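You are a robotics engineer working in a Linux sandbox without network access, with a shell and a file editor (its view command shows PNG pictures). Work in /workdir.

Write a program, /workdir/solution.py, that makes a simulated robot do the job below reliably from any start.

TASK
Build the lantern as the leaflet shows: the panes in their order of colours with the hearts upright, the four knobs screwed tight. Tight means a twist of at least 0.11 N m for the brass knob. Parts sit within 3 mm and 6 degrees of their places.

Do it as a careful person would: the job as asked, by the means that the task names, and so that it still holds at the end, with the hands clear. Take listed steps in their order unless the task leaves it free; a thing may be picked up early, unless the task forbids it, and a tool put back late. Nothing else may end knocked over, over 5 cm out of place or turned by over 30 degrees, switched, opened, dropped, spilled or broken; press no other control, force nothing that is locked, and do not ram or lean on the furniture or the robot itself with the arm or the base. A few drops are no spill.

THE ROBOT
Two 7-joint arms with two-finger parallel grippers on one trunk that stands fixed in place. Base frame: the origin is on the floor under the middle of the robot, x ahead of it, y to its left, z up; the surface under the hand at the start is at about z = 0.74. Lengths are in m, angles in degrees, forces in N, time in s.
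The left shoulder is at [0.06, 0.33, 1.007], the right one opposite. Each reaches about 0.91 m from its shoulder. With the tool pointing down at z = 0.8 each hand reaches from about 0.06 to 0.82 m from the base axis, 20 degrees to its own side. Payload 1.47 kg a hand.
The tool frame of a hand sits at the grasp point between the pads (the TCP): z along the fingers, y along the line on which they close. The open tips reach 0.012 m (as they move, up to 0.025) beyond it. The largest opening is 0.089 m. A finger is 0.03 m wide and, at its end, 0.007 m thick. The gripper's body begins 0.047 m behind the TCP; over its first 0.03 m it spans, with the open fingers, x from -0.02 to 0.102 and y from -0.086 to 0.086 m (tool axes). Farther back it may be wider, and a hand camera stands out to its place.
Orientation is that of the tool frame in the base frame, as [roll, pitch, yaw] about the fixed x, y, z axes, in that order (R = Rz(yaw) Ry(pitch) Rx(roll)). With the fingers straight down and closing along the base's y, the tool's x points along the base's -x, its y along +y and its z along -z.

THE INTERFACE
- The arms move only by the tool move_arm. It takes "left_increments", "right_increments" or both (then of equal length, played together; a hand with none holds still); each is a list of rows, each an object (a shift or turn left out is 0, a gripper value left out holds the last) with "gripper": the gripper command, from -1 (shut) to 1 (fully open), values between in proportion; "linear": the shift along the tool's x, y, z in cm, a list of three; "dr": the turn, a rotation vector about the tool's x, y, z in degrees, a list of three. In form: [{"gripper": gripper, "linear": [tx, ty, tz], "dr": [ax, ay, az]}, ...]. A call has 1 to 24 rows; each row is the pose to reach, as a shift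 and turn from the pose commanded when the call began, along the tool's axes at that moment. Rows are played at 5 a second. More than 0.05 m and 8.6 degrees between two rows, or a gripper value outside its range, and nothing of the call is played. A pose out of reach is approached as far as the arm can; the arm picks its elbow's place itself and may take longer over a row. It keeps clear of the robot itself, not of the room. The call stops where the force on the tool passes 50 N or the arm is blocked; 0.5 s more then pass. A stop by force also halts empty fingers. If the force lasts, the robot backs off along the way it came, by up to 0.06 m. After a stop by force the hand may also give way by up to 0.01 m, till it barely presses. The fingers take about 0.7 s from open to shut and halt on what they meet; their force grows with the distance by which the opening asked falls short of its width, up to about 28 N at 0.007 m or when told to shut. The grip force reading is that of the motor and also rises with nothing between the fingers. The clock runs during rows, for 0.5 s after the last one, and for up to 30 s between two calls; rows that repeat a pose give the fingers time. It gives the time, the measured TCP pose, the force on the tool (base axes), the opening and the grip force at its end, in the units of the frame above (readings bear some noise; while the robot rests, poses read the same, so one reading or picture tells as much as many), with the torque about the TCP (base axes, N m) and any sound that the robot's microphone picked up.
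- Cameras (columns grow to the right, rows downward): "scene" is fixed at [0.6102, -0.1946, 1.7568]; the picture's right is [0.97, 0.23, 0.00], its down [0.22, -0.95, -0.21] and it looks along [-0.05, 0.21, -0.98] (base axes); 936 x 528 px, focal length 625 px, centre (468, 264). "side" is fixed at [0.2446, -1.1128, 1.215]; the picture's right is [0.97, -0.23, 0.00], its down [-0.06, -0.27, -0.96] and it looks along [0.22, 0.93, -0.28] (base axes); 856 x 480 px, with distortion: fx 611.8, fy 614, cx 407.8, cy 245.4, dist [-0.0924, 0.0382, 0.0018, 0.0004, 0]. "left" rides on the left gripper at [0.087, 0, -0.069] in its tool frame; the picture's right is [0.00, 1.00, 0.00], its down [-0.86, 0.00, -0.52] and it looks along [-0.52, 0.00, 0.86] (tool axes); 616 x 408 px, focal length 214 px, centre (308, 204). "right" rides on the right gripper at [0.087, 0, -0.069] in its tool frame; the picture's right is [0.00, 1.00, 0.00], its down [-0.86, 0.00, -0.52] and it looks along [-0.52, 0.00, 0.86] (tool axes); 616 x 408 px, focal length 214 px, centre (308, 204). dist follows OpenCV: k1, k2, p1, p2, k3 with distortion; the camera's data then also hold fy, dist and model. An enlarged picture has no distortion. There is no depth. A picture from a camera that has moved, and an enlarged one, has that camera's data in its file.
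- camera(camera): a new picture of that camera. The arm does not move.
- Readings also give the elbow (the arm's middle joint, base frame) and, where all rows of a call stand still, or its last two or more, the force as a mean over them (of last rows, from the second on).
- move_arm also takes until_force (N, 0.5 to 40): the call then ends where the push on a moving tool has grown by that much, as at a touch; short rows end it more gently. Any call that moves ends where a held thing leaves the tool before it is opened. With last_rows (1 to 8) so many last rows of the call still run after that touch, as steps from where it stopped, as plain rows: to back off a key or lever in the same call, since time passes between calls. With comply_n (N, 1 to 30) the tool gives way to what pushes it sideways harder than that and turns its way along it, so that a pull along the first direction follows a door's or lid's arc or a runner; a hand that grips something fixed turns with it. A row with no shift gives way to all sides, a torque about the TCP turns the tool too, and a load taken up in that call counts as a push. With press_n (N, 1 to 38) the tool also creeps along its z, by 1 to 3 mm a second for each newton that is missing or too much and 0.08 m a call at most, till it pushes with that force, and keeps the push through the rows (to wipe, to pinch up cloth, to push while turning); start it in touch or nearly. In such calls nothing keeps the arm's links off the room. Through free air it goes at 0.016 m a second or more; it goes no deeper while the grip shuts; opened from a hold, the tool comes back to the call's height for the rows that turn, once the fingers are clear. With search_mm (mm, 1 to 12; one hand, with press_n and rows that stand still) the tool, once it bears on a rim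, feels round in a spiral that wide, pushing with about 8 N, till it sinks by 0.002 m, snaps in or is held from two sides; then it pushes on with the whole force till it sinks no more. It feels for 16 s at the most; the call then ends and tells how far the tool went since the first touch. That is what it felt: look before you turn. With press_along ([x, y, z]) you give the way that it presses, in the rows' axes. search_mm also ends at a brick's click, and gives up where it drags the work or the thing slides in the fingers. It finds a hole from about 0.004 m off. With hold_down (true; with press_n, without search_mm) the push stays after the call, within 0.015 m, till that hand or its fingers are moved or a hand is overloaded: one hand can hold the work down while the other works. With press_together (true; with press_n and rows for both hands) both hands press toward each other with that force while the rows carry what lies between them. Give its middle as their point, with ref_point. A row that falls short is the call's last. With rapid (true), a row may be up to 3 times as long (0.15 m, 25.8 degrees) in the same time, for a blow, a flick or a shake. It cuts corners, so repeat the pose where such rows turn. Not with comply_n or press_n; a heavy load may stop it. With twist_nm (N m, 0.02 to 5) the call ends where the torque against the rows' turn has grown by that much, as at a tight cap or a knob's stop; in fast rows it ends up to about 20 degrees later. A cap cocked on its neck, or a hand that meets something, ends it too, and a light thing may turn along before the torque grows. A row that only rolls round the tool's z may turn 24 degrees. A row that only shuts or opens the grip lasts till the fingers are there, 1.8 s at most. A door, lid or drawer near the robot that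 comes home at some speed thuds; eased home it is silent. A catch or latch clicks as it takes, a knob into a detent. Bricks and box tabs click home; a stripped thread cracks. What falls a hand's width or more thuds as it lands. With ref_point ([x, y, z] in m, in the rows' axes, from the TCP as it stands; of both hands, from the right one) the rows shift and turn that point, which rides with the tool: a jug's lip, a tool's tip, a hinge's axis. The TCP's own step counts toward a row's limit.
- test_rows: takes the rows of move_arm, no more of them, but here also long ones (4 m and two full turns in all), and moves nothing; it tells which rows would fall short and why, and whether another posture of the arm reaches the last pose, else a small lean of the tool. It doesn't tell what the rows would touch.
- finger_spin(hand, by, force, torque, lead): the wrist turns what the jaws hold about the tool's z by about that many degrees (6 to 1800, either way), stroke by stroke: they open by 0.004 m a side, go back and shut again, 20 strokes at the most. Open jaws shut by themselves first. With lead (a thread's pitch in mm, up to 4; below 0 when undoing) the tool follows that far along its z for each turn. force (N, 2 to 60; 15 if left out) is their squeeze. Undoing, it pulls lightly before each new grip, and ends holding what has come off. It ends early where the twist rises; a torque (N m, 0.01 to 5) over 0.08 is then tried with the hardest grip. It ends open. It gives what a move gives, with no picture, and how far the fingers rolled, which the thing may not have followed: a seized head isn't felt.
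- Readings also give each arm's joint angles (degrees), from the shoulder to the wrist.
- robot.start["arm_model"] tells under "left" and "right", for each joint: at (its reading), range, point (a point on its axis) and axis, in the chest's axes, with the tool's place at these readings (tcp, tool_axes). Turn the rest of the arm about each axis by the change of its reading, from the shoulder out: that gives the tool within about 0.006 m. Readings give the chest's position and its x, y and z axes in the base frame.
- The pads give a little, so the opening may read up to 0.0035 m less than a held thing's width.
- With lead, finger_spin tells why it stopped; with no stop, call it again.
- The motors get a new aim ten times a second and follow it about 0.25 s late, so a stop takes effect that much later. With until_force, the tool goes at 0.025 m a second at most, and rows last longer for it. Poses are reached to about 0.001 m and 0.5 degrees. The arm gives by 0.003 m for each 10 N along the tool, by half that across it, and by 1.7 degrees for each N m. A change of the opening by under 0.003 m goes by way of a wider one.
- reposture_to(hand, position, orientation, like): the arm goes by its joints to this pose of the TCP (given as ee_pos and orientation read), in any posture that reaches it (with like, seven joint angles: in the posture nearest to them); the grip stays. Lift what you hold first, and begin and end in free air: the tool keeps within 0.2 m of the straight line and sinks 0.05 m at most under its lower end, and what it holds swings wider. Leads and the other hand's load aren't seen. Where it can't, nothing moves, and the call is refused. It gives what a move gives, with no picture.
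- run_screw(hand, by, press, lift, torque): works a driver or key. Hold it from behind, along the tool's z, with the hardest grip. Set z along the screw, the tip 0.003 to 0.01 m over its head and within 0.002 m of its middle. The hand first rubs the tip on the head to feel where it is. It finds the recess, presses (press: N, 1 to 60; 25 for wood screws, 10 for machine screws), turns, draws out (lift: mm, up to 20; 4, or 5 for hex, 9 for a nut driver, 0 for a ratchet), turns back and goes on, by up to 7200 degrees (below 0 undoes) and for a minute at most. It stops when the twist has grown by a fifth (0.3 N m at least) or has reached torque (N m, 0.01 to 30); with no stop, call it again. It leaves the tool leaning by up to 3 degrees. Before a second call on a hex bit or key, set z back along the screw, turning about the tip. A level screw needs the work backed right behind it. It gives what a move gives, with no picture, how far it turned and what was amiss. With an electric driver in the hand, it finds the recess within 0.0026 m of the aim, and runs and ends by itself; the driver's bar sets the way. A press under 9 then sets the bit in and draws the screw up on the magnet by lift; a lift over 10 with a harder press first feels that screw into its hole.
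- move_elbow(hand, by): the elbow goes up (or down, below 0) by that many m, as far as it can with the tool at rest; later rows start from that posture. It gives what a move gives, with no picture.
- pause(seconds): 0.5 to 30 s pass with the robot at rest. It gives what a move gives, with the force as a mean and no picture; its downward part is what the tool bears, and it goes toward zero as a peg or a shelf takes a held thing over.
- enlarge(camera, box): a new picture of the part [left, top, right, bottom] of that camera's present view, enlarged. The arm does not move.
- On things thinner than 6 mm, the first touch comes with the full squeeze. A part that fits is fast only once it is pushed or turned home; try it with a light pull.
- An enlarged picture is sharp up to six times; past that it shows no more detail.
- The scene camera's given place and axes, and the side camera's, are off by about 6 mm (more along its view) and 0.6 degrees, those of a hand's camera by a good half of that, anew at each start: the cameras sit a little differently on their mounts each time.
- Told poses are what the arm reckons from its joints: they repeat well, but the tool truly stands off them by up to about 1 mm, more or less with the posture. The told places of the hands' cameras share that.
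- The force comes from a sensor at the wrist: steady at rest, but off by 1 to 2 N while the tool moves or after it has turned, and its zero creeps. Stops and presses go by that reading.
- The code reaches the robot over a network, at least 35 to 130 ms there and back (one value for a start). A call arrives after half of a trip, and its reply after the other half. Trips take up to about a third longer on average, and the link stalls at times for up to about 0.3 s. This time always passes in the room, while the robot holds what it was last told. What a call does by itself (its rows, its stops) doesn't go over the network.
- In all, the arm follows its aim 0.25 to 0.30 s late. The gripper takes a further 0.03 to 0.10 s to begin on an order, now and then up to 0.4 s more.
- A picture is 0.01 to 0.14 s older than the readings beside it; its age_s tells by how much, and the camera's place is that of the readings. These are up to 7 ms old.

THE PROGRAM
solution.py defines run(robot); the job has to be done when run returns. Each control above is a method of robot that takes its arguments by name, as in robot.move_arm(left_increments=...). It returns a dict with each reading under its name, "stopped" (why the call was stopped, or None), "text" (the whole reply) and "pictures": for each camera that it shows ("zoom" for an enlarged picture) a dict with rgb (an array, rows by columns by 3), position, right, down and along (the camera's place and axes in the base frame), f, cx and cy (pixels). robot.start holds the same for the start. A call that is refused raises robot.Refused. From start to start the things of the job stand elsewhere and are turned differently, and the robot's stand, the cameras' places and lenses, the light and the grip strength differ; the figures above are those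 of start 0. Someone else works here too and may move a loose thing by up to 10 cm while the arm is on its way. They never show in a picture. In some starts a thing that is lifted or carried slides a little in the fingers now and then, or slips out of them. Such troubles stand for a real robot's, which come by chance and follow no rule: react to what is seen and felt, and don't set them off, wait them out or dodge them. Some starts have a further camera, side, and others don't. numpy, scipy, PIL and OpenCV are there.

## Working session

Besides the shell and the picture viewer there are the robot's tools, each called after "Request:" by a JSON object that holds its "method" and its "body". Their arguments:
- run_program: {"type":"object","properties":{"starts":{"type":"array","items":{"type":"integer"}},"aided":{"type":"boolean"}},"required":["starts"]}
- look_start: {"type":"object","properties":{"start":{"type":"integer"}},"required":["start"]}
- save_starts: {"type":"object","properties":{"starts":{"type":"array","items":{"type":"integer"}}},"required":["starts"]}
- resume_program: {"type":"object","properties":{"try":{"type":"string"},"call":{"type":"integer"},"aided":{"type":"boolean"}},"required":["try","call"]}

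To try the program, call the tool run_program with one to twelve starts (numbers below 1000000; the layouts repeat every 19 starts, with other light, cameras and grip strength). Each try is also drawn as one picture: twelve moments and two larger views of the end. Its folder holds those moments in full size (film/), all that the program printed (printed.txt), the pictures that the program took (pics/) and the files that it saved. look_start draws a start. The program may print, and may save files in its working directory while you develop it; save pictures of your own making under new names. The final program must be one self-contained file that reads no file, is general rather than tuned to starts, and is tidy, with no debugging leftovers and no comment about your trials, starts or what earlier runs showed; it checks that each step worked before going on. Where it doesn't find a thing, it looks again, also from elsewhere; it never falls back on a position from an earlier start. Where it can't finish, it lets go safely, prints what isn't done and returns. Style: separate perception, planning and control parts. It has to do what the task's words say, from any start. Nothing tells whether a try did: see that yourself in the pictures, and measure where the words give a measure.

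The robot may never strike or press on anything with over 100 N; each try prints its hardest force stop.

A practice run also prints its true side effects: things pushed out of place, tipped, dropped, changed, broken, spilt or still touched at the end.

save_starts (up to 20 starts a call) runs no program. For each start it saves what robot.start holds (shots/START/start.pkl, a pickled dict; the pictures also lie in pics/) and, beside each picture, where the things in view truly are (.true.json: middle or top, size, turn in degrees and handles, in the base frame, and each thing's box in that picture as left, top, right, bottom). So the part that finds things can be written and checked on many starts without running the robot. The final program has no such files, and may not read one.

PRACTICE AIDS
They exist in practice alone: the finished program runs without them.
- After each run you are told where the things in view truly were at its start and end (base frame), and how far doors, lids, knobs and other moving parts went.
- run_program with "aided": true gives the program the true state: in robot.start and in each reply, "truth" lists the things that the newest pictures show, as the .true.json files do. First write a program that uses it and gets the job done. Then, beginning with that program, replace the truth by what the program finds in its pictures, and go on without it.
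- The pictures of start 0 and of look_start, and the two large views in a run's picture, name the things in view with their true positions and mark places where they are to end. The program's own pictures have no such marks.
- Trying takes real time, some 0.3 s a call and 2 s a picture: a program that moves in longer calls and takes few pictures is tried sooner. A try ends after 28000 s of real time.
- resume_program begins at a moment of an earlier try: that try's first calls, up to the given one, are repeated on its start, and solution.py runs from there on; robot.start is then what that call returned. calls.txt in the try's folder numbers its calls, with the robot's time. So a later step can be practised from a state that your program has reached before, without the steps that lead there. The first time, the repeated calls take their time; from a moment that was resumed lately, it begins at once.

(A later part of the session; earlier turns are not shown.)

```bash
cd /workdir && sed -n 24,92p src/20_perception.py; cat src/25_finding.py src/27_cameras.py
```

```text
}


def told_pose(picture):
    pose = rigid(picture["position"])
    axes = np.column_stack([picture["right"], picture["down"], picture["along"]])
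    pose[:3, :3] = Rotation.from_matrix(axes).as_matrix()
    return pose


class View:
    """A picture with its camera's pose. white is the table's colour in it; screens are things that block the view."""

    def __init__(self, picture, pose, white=None, screens=(), cache=None):
        self.picture, self.pose, self.screens = picture, pose, list(screens)
        self.rgb = np.ascontiguousarray(picture["rgb"], np.uint8)
        self.size = np.array(self.rgb.shape[1::-1])
        self.focal, self.centre = picture["f"], np.array([picture["cx"], picture["cy"]]) - 0.5
        self.white = self.table_colour() if white is None else white
        self.cache = {} if cache is None else cache

    def remounted(self, change):
        """The same picture, with the camera moved by that pose in its own frame."""
        return View(self.picture, self.pose @ change, self.white, self.screens, self.cache)

    @property
    def eye(self):
        return self.pose[:3, 3]

    def project(self, points):
        local = (points - self.eye) @ self.pose[:3, :3]
        return local[..., :2] / np.maximum(local[..., 2:], 0.01) * self.focal + self.centre

    def pixel_size(self, point):
        return max((point - self.eye) @ self.pose[:3, 2], 0.01) / self.focal

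    def shows(self, pixels, border=3):
        return ((pixels >= border) & (pixels < self.size - 1 - border)).all(-1)

    def read(self, image, pixels):
        index = np.clip(np.rint(pixels).astype(np.int32), 0, self.size - 1)
        return image[index[..., 1], index[..., 0]]

    def table_colour(self):
        """The cast of the bright pixels on the table in front of the robot."""
        pixels = self.project(level_grid((0.56, 0.05), (0.12, 0.3), 5 * MM, TABLE_Z))
        colours = self.read(cv2.blur(self.rgb, (3, 3)), pixels[self.shows(pixels)]).astype(float) + 1
        if len(colours) < 50:
            return np.ones(3)
        colours = colours[colours.sum(1) > 0.7 * np.percentile(colours.sum(1), 80)]
        unclipped = colours[colours.max(1) < 250]
        colours = unclipped if len(unclipped) > 50 else colours
        return np.median(colours / colours[:, 1:2], axis=0)

    def cached(self, key, make):
        if key not in self.cache:
            self.cache[key] = make()
        return self.cache[key]

    def tint(self, name):
        """How much each pixel looks like that material, from 0 to 255."""
        def make():
            colour = cv2.GaussianBlur(self.rgb / self.white.astype(np.float32), (0, 0), 1.0) + 8
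            bright, strips = np.float32(np.percentile(colour[::4, ::4, 1], 90)), []
            for red, green, blue in map(cv2.split, np.array_split(colour, 16)):
                ratios = np.log(red / green), np.log(green / blue), green / bright
                strips.append(np.array([255 * rule(*ratios) for rule in TINTS.values()], np.uint8))
            return dict(zip(TINTS, np.concatenate(strips, axis=1)))
        return self.cached("tints", make)[name]
# ======================================================================================================================
# Perception: finding the things
# ======================================================================================================================

WORK_AREA = (0.64, 0.08), (0.30, 0.54)
TABLE_DEPTH = 0.42
LIKELY, SURE = 0.45, 0.62
UNBOUND = (10 * MM, 10 * MM, 10 * MM, 10, 10, 10)


def table_outline(view):
    """The corners of the table top, from the front strip of what has its colour; walls of that colour lie behind."""
    step = 4 * MM
    places = level_grid(*WORK_AREA, step, TABLE_Z)
    pixels = view.project(places)
    bare = (view.tint_at("table", pixels) > 0.5) & view.shows(pixels)
    bare = bare.reshape(len(np.unique(places[:, 0])), -1).astype(np.uint8)
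    count, labels = cv2.connectedComponents(cv2.morphologyEx(bare, cv2.MORPH_OPEN, np.ones((4, 4), np.uint8)))
    areas = np.bincount(labels.ravel(), minlength=count) * step ** 2
    chosen = (labels.ravel() > 0) & (areas[labels.ravel()] > 0.004)
    if not chosen.any():
        raise Trouble("the table was not found")
    points = places[chosen, :2]
    hull = hull_of(points)
    sides = np.roll(hull, -1, 0) - hull
    along = -unit(sides[sides[:, 1].argmin()])
    back = np.array([along[1], -along[0]])
    front = (points @ back).min()
    right, left = np.percentile(points[points @ back < front + 0.15] @ along, (0, 100))
    corners = ((front, right), (front + TABLE_DEPTH, right), (front + TABLE_DEPTH, left), (front, left))
    return np.array([depth * back + width * along for depth, width in corners])


def footprint(thing):
    return hull_of(thing.corners[:, :2])


def table_places(outline, step, taken=()):
    places = level_grid(*WORK_AREA, step)
    places = places[depth_inside(outline, places) > -10 * MM]
    for thing in taken:
        places = places[depth_inside(footprint(thing), places) < 0]
    return places


def places_near(pose, radius, step):
    return level_grid(pose[:2, 3], (radius, radius), step)


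def turned_like(thing, pose):
    """The thing in that one of its like-looking turns which is nearest to the pose's."""
    off = bearing((thing.pose[:3, :3].T @ pose[:3, :3])[:, 0])
    turn = off - wrap(off, thing.shape.symmetry) if thing.shape.symmetry else off
    return Thing(thing.shape, thing.pose @ upright(0, 0, 0, turn), thing.support)


def best_of(things, least_support):
    best = max(things, key=lambda thing: thing.support, default=None)
    return best if best is not None and best.support >= least_support else None


def find_base_roughly(view, places, step, depth_doubt):
    """The base as a camera sees it whose own place is still in doubt, and so at a free height."""
    spreads = resting(BASE, depth_doubt, 0.5)
    found = search(view, BASE, standing(BASE), places, step, keep=3, spreads=spreads)
    sight = lambda thing: unit(thing.middle - view.eye)
    tries = [Thing(BASE, moved(thing.pose, share * depth_doubt * sight(thing))) for thing in found[:2]
             for share in (-1.5, -0.7, 0, 0.7, 1.5)]
    return best_of([fit([view], [thing], spreads)[0] for thing in tries], LIKELY)


def calibrate(views, sightings, mount_spreads, base, base_spread):
    """The change of a camera's mount, and the base on the table, that agree with the base as sighted in each view."""
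    spreads = np.array([*mount_spreads, base_spread, base_spread, 1000 * base_spread])
    base = upright(*base.pose[:2, 3], TABLE_Z, yaw_of(base.pose))
    targets = [view.project(turned_like(thing, base).corners) for view, thing in zip(views, sightings)]

    def stage(values):
        thing = Thing(BASE, moved(base, (*values[6:8], 0), (0, 0, values[8])))
        return [view.remounted(rigid(values[:3], values[3:6])) for view in views], [thing]

    def misses(scaled):
        shifted, (thing,) = stage(scaled * spreads)
        return np.concatenate([scaled, *((view.project(thing.corners) - target).ravel()
                                         for view, target in zip(shifted, targets))])

    values = least_squares(misses, np.zeros(len(spreads))).x * spreads
    values = values + adjust(lambda more: stage(values + more), spreads, reach=1.5 * MM)
    shifted, (thing,) = stage(values)
    thing.support = min(support(view, thing) for view in shifted)
    return rigid(values[:3], values[3:6]), thing


def find_leaflet(view, outline):
    slope = rigid(turn=(0, -LEAFLET_SLOPE, 0))
    stances = [stance @ slope for stance in standing(LEAFLET, np.arange(-30, 31, 2))]
    return best_of(search(view, LEAFLET, stances, table_places(outline, 6 * MM), 6 * MM, keep=3,
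                          spreads=resting(LEAFLET, 3 * MM, 1.0)), 0.3)


def find_standing(view, shape, places, step, others, count):
    """The likely places of the things of one shape that stand as they are kept, the likeliest first."""
    stances = standing(shape, np.arange(0, 90, 15) if shape is POST else None)
    found = search(view, shape, stances, places, step, others, 2 + 3 * count, resting(shape, 1.5 * MM))
    if shape is POST:
        found = sorted((with_grooves([view], post, others) for post in distinct(found, 0.3, 8 * MM)),
                       key=lambda post: -post.support)
    return distinct(found, LIKELY, 20 * MM)


def with_grooves(views, post, others, spreads=resting(POST)):
    """The post, turned by quarter turns till its grooves are where the views show them."""
    def merit(thing):
        return sum(support(view, thing, others) + support(view, Thing(NOTCHES, thing.pose), others) for view in views)

    turns = [Thing(POST, post.pose @ upright(0, 0, 0, turn)) for turn in (0, 90, 180, 270)]
    return max((fit(views, [thing], spreads, others, reach=1.5 * MM)[0] for thing in turns), key=merit)


def find_tumbled(view, shape, places, step, floor, others, keep):
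    """Likely poses of a thing that may stand, lean or lie at about the floor's height, the likeliest first."""
    plain, stances = PLAIN.get(shape, shape), []
    tilts, yaws = ((0, 15, 35, 55, 75, 90), range(0, 360, 8)) if shape.symmetry else ((0, 25, 90, 135), range(0, 360, 20))
    for tilt, yaw in itertools.product(tilts, yaws):
        if tilt or yaw <= plain.symmetry:
            tipped = Thing(plain, upright(0, 0, 0, yaw) @ rigid(turn=(tilt, 0, 0)))
            stances.append(moved(tipped.pose, (*-tipped.middle[:2], floor - tipped.corners[:, 2].min())))
    found = search(view, plain, stances, places, step, others, keep, UNBOUND)
    return [Thing(shape, thing.pose, thing.support) for thing in found]


def pin_down(views, thing, others):
    """The thing in whatever pose the views agree on near its believed place; None if they show none."""
    shape, options = thing.shape, []
    places, floor = level_grid(thing.middle, (28 * MM, 28 * MM), 4 * MM), max(thing.corners[:, 2].min(), TABLE_Z + 6 * MM)
    for start in [thing, *(hit for view in views for hit in find_tumbled(view, shape, places, 4 * MM, floor, others, 8))]:
        option = Thing(PLAIN.get(shape, shape), start.pose)
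        for reach in (8 * MM, 4 * MM, 2 * MM):
            option = fit(views, [option], UNBOUND, others, upright(*option.middle), reach)[0]
        if option.corners[:, 2].min() > TABLE_Z - 12 * MM:
            options.append(Thing(shape, option.pose, np.mean([support(view, option, others) for view in views])))
    best = best_of(options, 0.55)
    if best and shape.symmetry and not top_end_up(views, best):
        best = best.flipped()
    return with_grooves(views, best, others, np.array(UNBOUND) / 10) if best and shape is POST else best


def top_end_up(views, thing):
    """Whether the thing's z axis points to its top end. A pane's top is where the lobes of its heart are."""
    facing = lambda view: abs(unit(view.eye - thing.middle) @ thing.pose[:3, 1])
    view = max(views, key=facing)
    if thing.shape not in PANES.values() or facing(view) < 0.3:
        return thing.pose[2, 2] > 0

    def colours(points):
        both = np.array([(way * x, 0, z) for x, z in points for way in (1, -1)]) * MM
        return unit(view.read(view.soft, view.project(apply(thing.pose, both))))

    lobes, heart = [(15, 60), (17, 57), (11, 63), (14, 62)], colours([(4, 46), (4, 54)]).mean(0)
    unlike = [np.linalg.norm(colours(points) - heart) for points in (lobes, [(x, 99 - z) for x, z in lobes])]
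    return unlike[0] < unlike[1]


def rack_under(panes):
    middle = np.mean([pane.pose[:2, 3] for pane in panes], axis=0)
    return Thing(RACK, upright(*middle, TABLE_Z, yaw_of(panes[0].pose)))


def refind(view, thing, others, radius):
    """The thing, standing as it is believed to, within the radius of its believed place; None if it isn't there."""
    shape = thing.shape
    step = max(2 * MM, 4 * view.pixel_size(thing.middle), radius / 30)
    yaws = np.arange(0, 90, 15) if shape is POST else None
    stances = [upright(0, 0, thing.pose[2, 3], yaw_of(stance) + yaw_of(thing.pose)) for stance in standing(shape, yaws)]
    spreads = resting(shape, MM, 1.0)
    found = search(view, shape, stances, places_near(thing.pose, radius, step), step, others, 4, spreads)
    found = sorted(found + fit([view], [thing], spreads, others, reach=4 * MM), key=lambda option: -option.support)
    if shape is POST:
        found = [with_grooves([view], post, others, spreads) for post in found[:2]]
    best = best_of(found, SURE)
    return best and turned_like(best, thing.pose)


def fit_lantern(view, lantern, others):
    """The lantern's parts, moved as one to where the view shows them; None if it doesn't show them near there."""
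    for reach in (4 * MM, 10 * MM, 20 * MM):
        fitted = fit([view], lantern, resting(BASE, 0.7 * MM, 0.1), others, reach=reach)
        fitted = fit([view], fitted, resting(BASE, 0.3 * MM), others, reach=1.5 * MM)
        lengths = np.array([Outline(view, thing, [*fitted, *others]).weights.sum() for thing in fitted])
        if lengths @ [thing.support for thing in fitted] > SURE * (lengths.sum() + 10):
            return fitted
    return None


def find_lantern(view, lantern, places):
    """The lantern's parts, wherever on the table they now stand."""
    fitted = fit_lantern(view, lantern, [])
    if not fitted:
        top = [thing for thing in lantern if thing.shape in (BASE, ROOF)][-1]
        stances = [at_height(stance, top.pose[2, 3]) for stance in standing(top.shape)]
        for option in search(view, top.shape, stances, places, 5 * MM, keep=6):
            motion = turned_like(option, top.pose).pose @ inverse(top.pose)
            fitted = fitted or fit_lantern(view, [thing.carried(motion) for thing in lantern], [])
    return on_table(fitted) if fitted else lantern


def on_table(lantern):
    """The lantern's parts without the view's error in height and tilt."""
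    base = lantern[0].pose
    return [thing.carried(upright(*base[:2, 3], TABLE_Z, yaw_of(base)) @ inverse(base)) for thing in lantern]


def fit_in_hand(view, gripped, tool, others):
    """Where a held thing truly is that was gripped in that pose. Between flat pads it may slide down and pivot."""
    shape, pads = gripped.shape, tool @ rigid((0, 0, 15 * MM))
    shifts, play = ((-3, 0, 3), 1.3 * MM) if shape in PANES.values() else ((0,), 0.7 * MM)

    def tried(drop, shift, pivot=0):
        spreads = (play, 0.7 * MM, 2 * MM, 2.0 if shape is ROOF else 0.2, 3.0 if pivot else 0.5, 0.4 * bool(shape.symmetry))
        start = pads @ rigid((shift * MM, 0, 0), (0, pivot, 0)) @ inverse(pads) @ raised(gripped.pose, -drop * MM)
        held = fit([view], [Thing(shape, start)], spreads, others, pads, 3.5 * MM)[0]
        change = inverse(gripped.pose) @ held.pose
        doubt = 0.04 * ramp(np.abs(change[:3, 3]), 2 * MM, 6 * MM).sum() + 0.15 * ramp(tilt_of(change), 1, 5)
        return held_support(view, held, others) - doubt, held

    drops = range(-4, 33, 4) if shape.corners[-1, 2] > 50 * MM else range(-3, 16, 3)
    rated = [tried(drop, shift) for drop in drops for shift in shifts]
    if max(merit for merit, _ in rated) < 0.42:
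        rated += [tried(drop, 0, pivot) for drop in drops[1::2] for pivot in (-30, -20, -12, -5, 5, 12, 20, 30)]
    return max(rated, key=lambda option: option[0])[1]


def held_support(view, thing, others):
    """The support of a held thing by its edges. Those that lie level in the picture show a slide, and count half."""
    outline = Outline(view, thing, others, spacing=2.0)
    reach = max(1.5, 0.5 * MM / view.pixel_size(thing.middle))
    found = ramp(trace(view, outline, thing.shape.tint, reach)[1], 0.1, 0.7)
    level = np.abs(outline.normals[:, 1]) > 0.7
    return float(np.mean([found[part] @ outline.weights[part] / (outline.weights[part].sum() + 2) for part in (level, ~level)]))


def sits_in_place(view, part, others):
    seen = fit([view], [part], resting(part.shape, 2 * MM, 1.0), others)[0]
    off = seen.middle - part.middle
    return seen.support > SURE and abs(off[2]) < 2.3 * MM and np.linalg.norm(off[:2]) < 3 * MM


def post_turn(view, post, others):
    """By how much a post is turned on its rod."""
    top, spreads = raised(post.pose, POST_HEIGHT), (0.6 * MM, 0.6 * MM, 0, 0.4, 0.4, 5)
    options = [fit([view], [Thing(POST, post.pose @ upright(0, 0, 0, turn))], spreads, others, top, 2 * MM)[0]
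               for turn in (0, 8, -8, 18, -18, 30, -30)]
    return wrap(yaw_of((best_of(options, options[0].support + 0.08) or options[0]).pose) - yaw_of(post.pose))


def find_grooves(view, lantern, pane_pose, others):
    """The upper ends of the bottoms of the two grooves for a pane at that pose, the one nearer the camera first."""
    ends = []
    for post in sorted((thing for thing in lantern if thing.shape is POST), key=lambda p: apart(p.pose, pane_pose))[:2]:
        top = raised(post.pose, POST_HEIGHT)
        rest = [thing for thing in [*lantern, *others] if thing is not post]
        seen = fit([view], [post], (0.6 * MM, 0.6 * MM, 0, 0.4, 0.4, 3), rest, top, 1.5 * MM)[0]
        bottoms = apply(seen.pose, [(6 * MM, 0, POST_HEIGHT), (0, 6 * MM, POST_HEIGHT)])
        ends.append(min(bottoms, key=lambda point: np.linalg.norm(point - pane_pose[:3, 3])))
    return sorted(ends, key=lambda point: np.linalg.norm(point - view.eye))
# ======================================================================================================================
# Perception: the cameras
# ======================================================================================================================

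class SceneCamera:
    """The fixed camera over the table. mount is what has been learnt about the error of its told pose."""

    MOUNT_SPREADS = (6 * MM, 6 * MM, 15 * MM, 0.6, 0.6, 0.6)

    def __init__(self, link):
        self.link, self.mount = link, np.eye(4)

    def view(self, times=3):
        """The work area, enlarged tile by tile."""
        whole = self.link.call("camera", camera="scene")["pictures"]["scene"]
        coarse = View(whole, told_pose(whole) @ self.mount)
        tile = coarse.size // times
        rgb = cv2.resize(whole["rgb"], None, fx=times, fy=times, interpolation=cv2.INTER_CUBIC)
        pixels = coarse.project(level_grid(*WORK_AREA, 20 * MM, TABLE_Z))
        for corner in np.unique(pixels[coarse.shows(pixels)] // tile, axis=0).astype(int) * tile:
            part = self.link.call("enlarge", camera="scene", box=[*corner.tolist(), *(corner + tile).tolist()])
            part = part["pictures"]["zoom"]
            scale = times * whole["f"] / part["f"]
            shift = [times * whole[key] - 0.5 - scale * (part[key] - 0.5) for key in ("cx", "cy")]
            cv2.warpAffine(part["rgb"], np.column_stack([scale * np.eye(2), shift]), rgb.shape[1::-1], rgb,
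                           cv2.INTER_NEAREST, cv2.BORDER_TRANSPARENT)
        (left, top), (right, bottom) = (times * np.clip([pixels.min(0) - 30, pixels.max(0) + 30], 0, coarse.size)).astype(int)
        return View({"rgb": rgb[top:bottom, left:right].copy(), "f": times * whole["f"], "cx": times * whole["cx"] - left,
                     "cy": times * whole["cy"] - top}, coarse.pose)


class HandCamera:
    """The camera on a hand. Its place is reckoned from the tool's reading, so that seen and commanded places agree."""

    MOUNT_SPREADS = (4 * MM, 4 * MM, 6 * MM, 0.4, 0.4, 0.4)

    def __init__(self, link, hand):
        self.link, self.hand = link, hand
        self.mount, self.white = np.eye(4), None
        self.whole = link.call("camera", camera=hand.side)["pictures"][hand.side]
        self.seat = inverse(hand.pose) @ told_pose(self.whole)

    def foreseen(self, tool, opening):
        """A view, good for its geometry alone, as it would be from that tool pose."""
        return View(self.whole, tool @ self.seat @ self.mount, np.ones(3), [Thing(gripper_shape(opening), tool)])

    def view(self, things=(), margin=0.0):
        """A new picture, enlarged to just show the things with that margin; the whole one if none are given."""
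        if things:
            box = self.box_around(np.vstack([thing.corners for thing in things]), margin)
            picture = self.link.call("enlarge", camera=self.hand.side, box=box)["pictures"]["zoom"]
        else:
            picture = self.link.call("camera", camera=self.hand.side)["pictures"][self.hand.side]
        pose, tool = told_pose(picture), self.hand.pose
        pose[:3, 3] = (tool @ self.seat)[:3, 3]
        return View(picture, pose @ self.mount, self.white, [Thing(gripper_shape(self.hand.opening + PAD_GIVE), tool)])

    def box_around(self, points, margin):
        view = self.foreseen(self.hand.pose, 0.0)
        spread_out = points[:, None] + [(*corner, 0) for corner in rectangle(margin, margin)]
        pixels = np.clip(view.project(spread_out).reshape(-1, 2), 0, view.size)
        size = view.size * np.clip((np.ptp(pixels, axis=0) / view.size).max(), 1 / 5, 1)
        corner = np.clip((pixels.min(0) + pixels.max(0) - size) / 2, 0, view.size - size)
        return np.rint([*corner, *(corner + size)]).astype(int).tolist()
```

```bash
cd /workdir && cat src/30_arm.py src/35_planning.py
```

```text
# ======================================================================================================================
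# Planning: what the arms can reach
# ======================================================================================================================

SHOULDERS = {"left": np.array([0.06, 0.33, 1.007]), "right": np.array([0.06, -0.33, 1.007])}
HANDEDNESS = {"left": 1, "right": -1}
UPPER_ARM, FOREARM, WRIST_OFFSET, WRIST_TO_TCP = 0.2977, 0.3512, 0.076, 0.2468
UPPER_ARM_KINK, FOREARM_KINK = 10.16, 12.75


def azimuth(side, position):
    return bearing(np.asarray(position)[:2] - SHOULDERS[side][:2])


def wrist_roll(side, pose):
    """The last joint's angle for a pose with the fingers about down: zero with the camera facing away."""
    return wrap(yaw_of(pose) - azimuth(side, pose[:3, 3]))


def reach_margin(side, pose):
    """How much farther the arm could stretch its wrist than this tool pose needs."""
    to_flange = apply(pose, (0, 0, -WRIST_TO_TCP)) - SHOULDERS[side]
    along = to_flange @ pose[:3, 2]
    across = np.linalg.norm(to_flange - along * pose[:3, 2])
    return UPPER_ARM + FOREARM - math.hypot(along, across - WRIST_OFFSET)


def plain_posture(side, pose):
    """The joint angles that reach a pose with the fingers down and the elbow straight up."""
    offset = pose[:3, 3] - SHOULDERS[side]
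    out, up = math.hypot(offset[0], offset[1]) - WRIST_OFFSET, offset[2] + WRIST_TO_TCP
    span = min(math.hypot(out, up), UPPER_ARM + FOREARM - MM)
    at_shoulder = math.acos((UPPER_ARM ** 2 + span ** 2 - FOREARM ** 2) / (2 * UPPER_ARM * span))
    at_elbow = math.acos((UPPER_ARM ** 2 + FOREARM ** 2 - span ** 2) / (2 * UPPER_ARM * FOREARM))
    shoulder = 90 - math.degrees(math.atan2(up, out) + at_shoulder) - UPPER_ARM_KINK
    elbow = 180 - math.degrees(at_elbow) + UPPER_ARM_KINK + FOREARM_KINK
    sign = HANDEDNESS[side]
    return [-sign * azimuth(side, pose[:3, 3]), shoulder, 0.0, elbow, 0.0, 180 - shoulder - elbow,
            sign * wrist_roll(side, pose)]


def parking_pose(side):
    """Beside the robot, out of the other hand's way and out of the scene camera's view of the table."""
    sign = HANDEDNESS[side]
    return tool_down((0.32, sign * 0.50, 1.06), sign * 150)


def reach_radius(z):
    """How far from its shoulder a hand reaches at that height with the fingers down."""
    return math.sqrt((UPPER_ARM + FOREARM) ** 2 - (z + WRIST_TO_TCP - SHOULDERS["left"][2]) ** 2) + WRIST_OFFSET


def within_reach(side, pose, margin=4 * MM):
    """The pose, drawn toward the shoulder as far as the arm needs."""
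    inward = -toward(azimuth(side, pose[:3, 3]))
    for _ in range(4):
        pose = moved(pose, inward * max(0.0, margin - reach_margin(side, pose)))
    return pose
# ======================================================================================================================
# Planning: the order of the steps, grasps, free places and routes
# ======================================================================================================================

# A part's place in the base's frame, and from how high above it the part is let down.
Slot = namedtuple("Slot", "name shape pose entry")
# The tool's pose in a thing's frame, the width held, the opening before and after, how much it is disliked, and how
# high over its place the thing has to be let go because the fingers don't fit in.
Grasp = namedtuple("Grasp", "pose width opening cost drop", defaults=[0.0])
# Which hand takes a thing with which grasp, and its tool poses for picking and placing.
Transfer = namedtuple("Transfer", "side grasp pick place cost")
Slide = namedtuple("Slide", "goal swept in_the_way cost")

MOST_ROLL, MOST_LEAN = 168, 62
SIGHTING_GAP = 20 * MM


def leaflet_steps():
    """The leaflet's steps 2 to 9. The base's x axis points away from the robot."""
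    def on_rod(corner, z):
        return upright(0, 0, z, 90 * corner) @ upright(ROD_OFFSET, ROD_OFFSET, 0, 180)

    def in_wall(wall):
        return upright(0, 0, BASE_FLOOR, wall) @ upright(ROD_OFFSET, 0, 0, 90)

    corners = {"back left": 0, "back right": 3, "front right": 2, "front left": 1}
    walls = {"blue": 0, "green": 90, "yellow": -90, "red": 180}
    eaves, top = BASE_FLOOR + POST_HEIGHT, BASE_FLOOR + POST_HEIGHT + ROOF_THICKNESS
    return [*(Slot(f"{name} post", POST, on_rod(k, BASE_FLOOR), ROD_TOP - BASE_FLOOR) for name, k in corners.items()),
            Slot("tea light", LIGHT, upright(0, 0, BASE_FLOOR), RING_TOP - BASE_FLOOR),
            *(Slot(f"{colour} pane", PANES[colour], in_wall(wall), POST_HEIGHT) for colour, wall in walls.items()),
            Slot("roof frame", ROOF, upright(0, 0, eaves), ROD_TOP - eaves),
            *(Slot(f"{name} knob", KNOB, on_rod(k, top), ROD_TOP - top) for name, k in corners.items())]


class Bench:
    """What is believed to be on the table: the lantern so far, the loose parts, their holders and the leaflet."""

    def __init__(self):
        self.table = self.leaflet = self.base = None
        self.holders, self.loose, self.built = [], [], {}
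        self.phantoms = []

    @property
    def lantern(self):
        return [self.base, *self.built.values()]

    @lantern.setter
    def lantern(self, things):
        self.base, self.built = things[0], dict(zip(self.built, things[1:]))

    def things(self, but=()):
        everything = [self.leaflet, *self.lantern, *self.holders, *self.loose]
        return [thing for thing in everything if thing is not None and thing not in but]

    def place_of(self, slot):
        return self.base.pose @ slot.pose

    @property
    def skyline(self):
        """A height at which one passes over everything but the leaflet."""
        tops = [thing.corners[:, 2].max() for thing in self.things(but=[self.leaflet])]
        return max([TABLE_Z + ROD_TOP, *tops]) + 13 * MM


def boxes_of(things):
    """The centres, axes and half sizes of all the things' boxes."""
    boxes = [(apply(thing.pose, (low + high) / 2), thing.pose[:3, :3], (high - low) / 2)
             for thing in things for low, high in thing.shape.bulk]
    return [np.array(column) for column in zip(*boxes)]


def gap_between(first, second):
    """A lower bound of the distance between two sets of boxes."""
    def along_axes(own, other):
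        (centres, axes, halves), (other_centres, other_axes, other_halves) = own, other
        offsets = np.einsum("ikp,ijk->ijp", axes, other_centres[None] - centres[:, None])
        spans = np.einsum("ijpq,jq->ijp", np.abs(np.einsum("ikp,jkq->ijpq", axes, other_axes)), other_halves)
        return np.linalg.norm(np.maximum(np.abs(offsets) - halves[:, None] - spans, 0), axis=2)

    return float(np.maximum(along_axes(first, second), along_axes(second, first).T).min())


def room_for_hand(tool, opening, obstacles):
    return gap_between(boxes_of(hand_at(raised(tool, 4 * MM), opening)), obstacles)


def pinch(point, yaw, tilt, depth, width, slack, cost=0.0):
    """A grasp whose fingertips go by that depth past a point, leaning by tilt about the line on which they close."""
    pose = tool_down(np.array(point) * MM, yaw) @ rigid(turn=(0, tilt, 0)) @ rigid((0, 0, depth * MM - tip_reach(width)))
    return Grasp(pose, width, width + slack * MM, cost + abs(tilt) / 5)


def grasps_of(shape, tilts):
    """Grasps from above on a standing thing, the best liked first."""
    def over_table(height, tilt, spare):
        return (height - spare - 15 * abs(math.sin(math.radians(tilt)))) / math.cos(math.radians(tilt))

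    if shape is POST:
        grasps = [pinch((0, 0, 79), yaw, tilt, 17, POST_WIDTH, 18) for yaw in (0, 90, 180, 270) for tilt in tilts]
    elif shape is ROOF:
        bar = BASE_HALF - ROOF_WINDOW
        grasps = [pinch((0, way * 45.5, 8), 0, 0, 6.8, bar, 16) for way in (1, -1)]
    elif shape is KNOB:
        grasps = [pinch((0, 0, 15.5), 0, tilt, min(11, over_table(15.5, tilt, 2.5)), KNOB_WIDTH, slack, cost)
                  for tilt in tilts for slack, cost in ((16, 0), (7, 1))]
    elif shape is LIGHT:
        grasps = [pinch((0, 0, 14), 0, tilt, min(6, over_table(14, tilt, 2.5)), LIGHT_WIDTH, slack, cost)
                  for tilt in tilts for slack, cost in ((14, 0), (7, 1))]
    elif shape is BASE:
        grasps = [pinch((0, 0, 23.5), 0, 0, 4.8, 2 * RING_RADIUS - MM, 18)]
    else:
        grasps = [pinch((0, 0, 79), 0, tilt, 17, PANE_THICKNESS, 19) for tilt in tilts]
    return sorted(grasps, key=lambda grasp: grasp.cost)


def grasps_across(thing):
    """Grasps across a thing that lies or leans, with the hand upright or leaning along it."""
    shape, axes = thing.shape, thing.pose[:3, :3].T
    if shape is POST:
        across, width, heights, depths = min(axes[:2], key=lambda axis: abs(axis[2])), POST_WIDTH, (80, 20, 65, 35, 50), [8]
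    elif shape is KNOB:
        across, width, heights, depths = unit(np.cross(axes[2], (0, 0, 1))), KNOB_WIDTH, [15], [9]
    elif shape is LIGHT:
        across, width, heights, depths = unit(np.cross(axes[2], (0, 0, 1))), LIGHT_WIDTH, [12], (14, 7, 4)
    else:
        across, width, heights, depths = axes[0], PANE_WIDTH, (82, 68, 50, 25), (10, 3)
    grasps, down = [], unit(across * across[2] - (0, 0, 1))
    for way, lean, height, depth in itertools.product((1, -1), (0, 30, -30, 45, -45), heights, depths):
        tool = rigid(apply(thing.pose, (0, 0, height * MM)) + depth * MM * down)
        tool[:3, :3] = np.column_stack([way * np.cross(across, down), way * across, down])
        tool = tool @ rigid(turn=(0, lean, 0)) @ rigid((15 * MM * np.sign(lean), 0, -tip_reach(width)))
        cost = abs(lean) / 15 + heights.index(height) / 2 + depths.index(depth)
        drop = ROD_TOP - height * MM if shape in PANES.values() else 0.0
        grasps.append(Grasp(inverse(thing.pose) @ tool, width, width + 9 * MM, cost, drop))
    return sorted(grasps, key=lambda grasp: grasp.cost)


def like_poses(shape, pose):
    """The poses in which the thing looks just as it does in the given one."""
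    return [pose @ upright(0, 0, 0, turn) for turn in range(0, 360, shape.symmetry or 15)]


def ways_to_take(thing, tilts):
    """The grasps for a thing as it stands or lies, and the poses of it to which they may be applied."""
    if thing.stands:
        grasps = grasps_of(thing.shape, tilts)
        held_at = apply(thing.pose, grasps[0].pose[:3, 3] * (0, 0, 0.9))
        return grasps, like_poses(thing.shape, moved(thing.pose, turn=-lean_of(thing.pose), about=held_at))
    if thing.shape is ROOF:
        return grasps_of(ROOF, tilts), like_poses(ROOF, thing.pose)
    return grasps_across(thing), [thing.pose]


def awkwardness(side, tool, opening, obstacles, rise):
    """How much a tool pose is disliked; infinite if it can't be taken or left upward by that rise."""
    lean, reach = 180 - tilt_of(tool), reach_margin(side, raised(tool, rise))
    if lean > MOST_LEAN or reach < 0 or abs(wrist_roll(side, tool)) > MOST_ROLL:
        return math.inf
    if lean > 5:
        fingers, camera = hand_at(tool, opening)
        if lowest_of([fingers]) < TABLE_Z - 2 * MM or lowest_of([camera]) < TABLE_Z + 12 * MM:
            return math.inf
    room = room_for_hand(tool, opening, obstacles)
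    if room < 2 * MM:
        return math.inf
    return float(3 * ramp(reach, 15 * MM, 0) + 3 * ramp(room, 8 * MM, 2 * MM) + ramp(room, 25 * MM, 0)
                 + ramp(lean, 35, MOST_LEAN) * (1 + 5 * ramp(reach, 60 * MM, 0)))


def plan_transfer(bench, thing, goals, rise, hands, tilts=(0,), facing=None):
    """The best way to bring a thing to one of the goal poses, from that rise above it, or None.

    hands gives, for each side, its wrist's present roll and the cost of using it; facing is a point that the camera
    should be turned to at the goal.
    """
    obstacles, best = boxes_of(bench.things(but=[thing])), None
    grasps, starts = ways_to_take(thing, tilts)
    for grasp, (side, (roll, bother)) in itertools.product(grasps, hands.items()):
        if best and best.cost < grasp.cost:
            break

        def options(poses, height, drop=0.0):
            rated = [(awkwardness(side, raised(pose @ grasp.pose, drop * pose[2, 2]), grasp.opening, obstacles,
                                  height - drop * pose[2, 2]), pose @ grasp.pose) for pose in poses]
            return [(cost, wrist_roll(side, tool), tool) for cost, tool in rated if cost < math.inf]

        picks = options(starts, 25 * MM)
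        places = picks and options(goals, rise, grasp.drop)
        for (first, start, pick), (second, end, place) in itertools.product(picks, places):
            cost = grasp.cost + bother + first + second + (abs(start - roll) + abs(end - start)) / 400
            if facing is not None:
                cost += 0.5 * (1 - unit(facing[:2] - place[:2, 3]) @ place[:2, 0])
            if best is None or cost < best.cost:
                best = Transfer(side, grasp, pick, place, cost)
    return best


def resting_poses(thing, places, side):
    """Lists of poses in which to leave a thing at those places, the best liked first.

    A fallen pane is laid with its top end toward that side's shoulder; a knob or the tea light that is let go at a
    slant drops onto its foot by itself.
    """
    def turned(tipping, yaws):
        return [upright(*place, yaw + azimuth(side, place)) @ tipping for place in places for yaw in yaws]

    shape, all_round = thing.shape, range(0, 360, 20)
    if shape in PANES.values():
        flat = rigid((0, PANE_HEIGHT / 2, PANE_THICKNESS / 2), (90, 0, 0))
        return [turned(flat, yaws) + turned(flat @ upright(0, 0, 0, 180), yaws) for yaws in ((-120, -90, -60), (-160, -20))]
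    if shape is POST:
        return [turned(np.eye(4), all_round) + turned(Thing(POST, np.eye(4)).flipped().pose, all_round)]
    if thing.stands or shape is ROOF:
        return [turned(np.eye(4), all_round)]
    hinge = thing.pose[:3, :3].T @ unit(np.cross((0, 0, 1), thing.pose[:3, 2]))
    radius = 9 * MM if shape is KNOB else LIGHT_WIDTH / 2
    return [turned(rigid((0, 0, radius * math.sin(math.radians(slant))), slant * hinge), all_round)
            for slant in (0, 12, 24, 45, 65, 90)]


def plan_steadying(bench, side, knobs):
    """The pose in which that hand rests its shut fingertips on the roof frame, clear of a hand that turns the knobs."""
    turning = [part for knob in knobs for yaw in range(0, 360, 30)
               for part in hand_at(tool_down(apply(knob.pose, (0, 0, 30 * MM)), yaw), 40 * MM)]
    obstacles = boxes_of(turning + bench.things(but=[part for part in bench.lantern if part.shape is not KNOB]))
    spot = apply(bench.base.pose, (0, HANDEDNESS[side] * 48 * MM, BASE_FLOOR + POST_HEIGHT + ROOF_THICKNESS))
    outward = yaw_of(bench.base.pose) + HANDEDNESS[side] * 90
    poses = [tool_down(spot, outward + turn) @ rigid(turn=(0, -lean, 0)) @ rigid((-15 * MM, 0, -tip_reach(0.0)))
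             for lean in (55, 48) for turn in range(-40, 41, 10)]
    return max(poses, key=lambda pose: min(room_for_hand(pose, 0.0, obstacles), reach_margin(side, pose) / 3, 16 * MM)
               - abs(wrap(yaw_of(pose) - HANDEDNESS[side] * 100)) * MM / 30)


def plan_squaring(bench, side, post):
    """The tool pose in which the sides of the fingers lie against an outer face of the post as it should stand."""
    height, obstacles = POST_HEIGHT - 10 * MM + tip_reach(5 * MM), boxes_of(bench.things(but=[post]))
    poses = [post.pose @ upright(0, 0, 0, face) @ tool_down((-POST_WIDTH / 2 - 15 * MM, 0, height), yaw)
             for face in (0, 90) for yaw in (0, 180)]
    return min(poses, key=lambda pose: awkwardness(side, pose, 5 * MM, obstacles, 40 * MM))


def free_places(bench, thing, room, kept_clear=()):
    """Places on the table with that much room around them."""
    places = level_grid(*WORK_AREA, 10 * MM, TABLE_Z)
    places = places[depth_inside(bench.table, places) > room]
    for outline in [*map(footprint, bench.things(but=[thing])), *kept_clear]:
        places = places[depth_inside(outline, places) < -room]
    return places


def handy_places(places, sides, near, count=6):
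    """A few of the places, apart from each other, that those hands reach well, those near the point first."""
    for side in sides:
        places = places[np.linalg.norm(places[:, :2] - SHOULDERS[side][:2], axis=1) < reach_radius(0.95) - 20 * MM]
    chosen = []
    for place in places[np.argsort(np.linalg.norm(places[:, :2] - near[:2], axis=1))]:
        if len(chosen) < count and all(np.linalg.norm(place - other) > 30 * MM for other in chosen):
            chosen.append(place)
    return chosen


def overstretch(base, shifts):
    """For each shift of the base, by how much the left hand's posts and the right hand's parts lie too far out."""
    def beyond(side, points, z):
        points = apply(base.pose, [(x, y, 0) for x, y in points])[:, :2] + shifts[:, None, :2]
        farthest = np.linalg.norm(points - SHOULDERS[side][:2], axis=2).max(1)
        return np.maximum(farthest - reach_radius(z) + 20 * MM, 0)

    rods, walls = rectangle(ROD_OFFSET, ROD_OFFSET), circle((0, 0), ROD_OFFSET, 4)
    return np.hypot(beyond("left", rods, 0.985), np.maximum(beyond("right", walls, 0.98), beyond("right", rods, 0.94)))


def plan_base_slide(bench):
    """Where to slide the base so that both hands reach it, with the area it sweeps and the small parts in the way."""
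    base, slides = bench.base, []
    shifts = level_grid((0, 0), (0.18, 0.18), 5 * MM)
    for turn in (0, -yaw_of(base.pose)):
        shares = np.linspace(0, 1, 16)
        stages = [Thing(BASE, moved(base.pose, turn=(0, 0, share * turn))) for share in shares]
        costs = (overstretch(stages[-1], shifts) / (25 * MM)) ** 2 + np.linalg.norm(shifts, axis=1)
        costs += 0.1 if turn else 0.04 * shifts.any(1)
        overhangs = depth_inside(bench.table, footprint(stages[-1]) + shifts[:, None, :2]).min(1) < 15 * MM
        costs += 1000 * overhangs * (shifts.any(1) | bool(turn))
        crossed = {}
        for thing in bench.things(but=bench.lantern):
            gaps = np.array([-depth_inside(hull_of(footprint(thing)[:, None] - footprint(stage)), share * shifts)
                             for share, stage in zip(shares, stages)])
            small = thing.shape in (KNOB, LIGHT)
            hit = gaps.min(0) < min((14 if small else 8) * MM, gaps[0, 0] - MM)
            costs += hit * (0.08 if small else 1000) + 0.04 * ramp(gaps[-1], (35 if small else 20) * MM, 0)
            if small:
                crossed[thing] = hit
        best = costs.argmin()
        swept = hull_of([footprint(stage) + share * shifts[best, :2] for share, stage in zip(shares, stages)])
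        slides.append(Slide(moved(stages[-1].pose, shifts[best]), swept,
                            [thing for thing, hit in crossed.items() if hit[best]], costs[best]))
    return min(slides, key=lambda slide: slide.cost)


def plan_route(bench, side, start, goal, hang):
    """Stations from one tool pose to another over everything, for a load that hangs that far under the TCP.

    The hand crosses and turns in front of the leaflet, which is higher than the way.
    """
    z = bench.skyline + hang
    up, over = (within_reach(side, at_height(pose, max(z, pose[2, 3]))) for pose in (start, goal))
    turning = abs(wrap(yaw_of(goal) - yaw_of(start)))
    stations = [within_reach(side, at_height(start, min(up[2, 3], start[2, 3] + 25 * MM)), 0)] \
        if apart(start, up) > MM else []
    stations.append(up)
    if bench.leaflet and (turning > 20 or apart(start, goal) > 30 * MM):
        back = toward(bearing(bench.leaflet.pose[:3, 0]))
        for pose in (up, over):
            stations.append(moved(pose, -back * max(0.0, (pose - bench.leaflet.pose)[:3, 3] @ back + 20 * MM)))
    stations += [over, goal]
    return [station for before, station in zip([start, *stations], stations)
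            if station is goal or not np.allclose(before, station, atol=0.3 * MM)]
```

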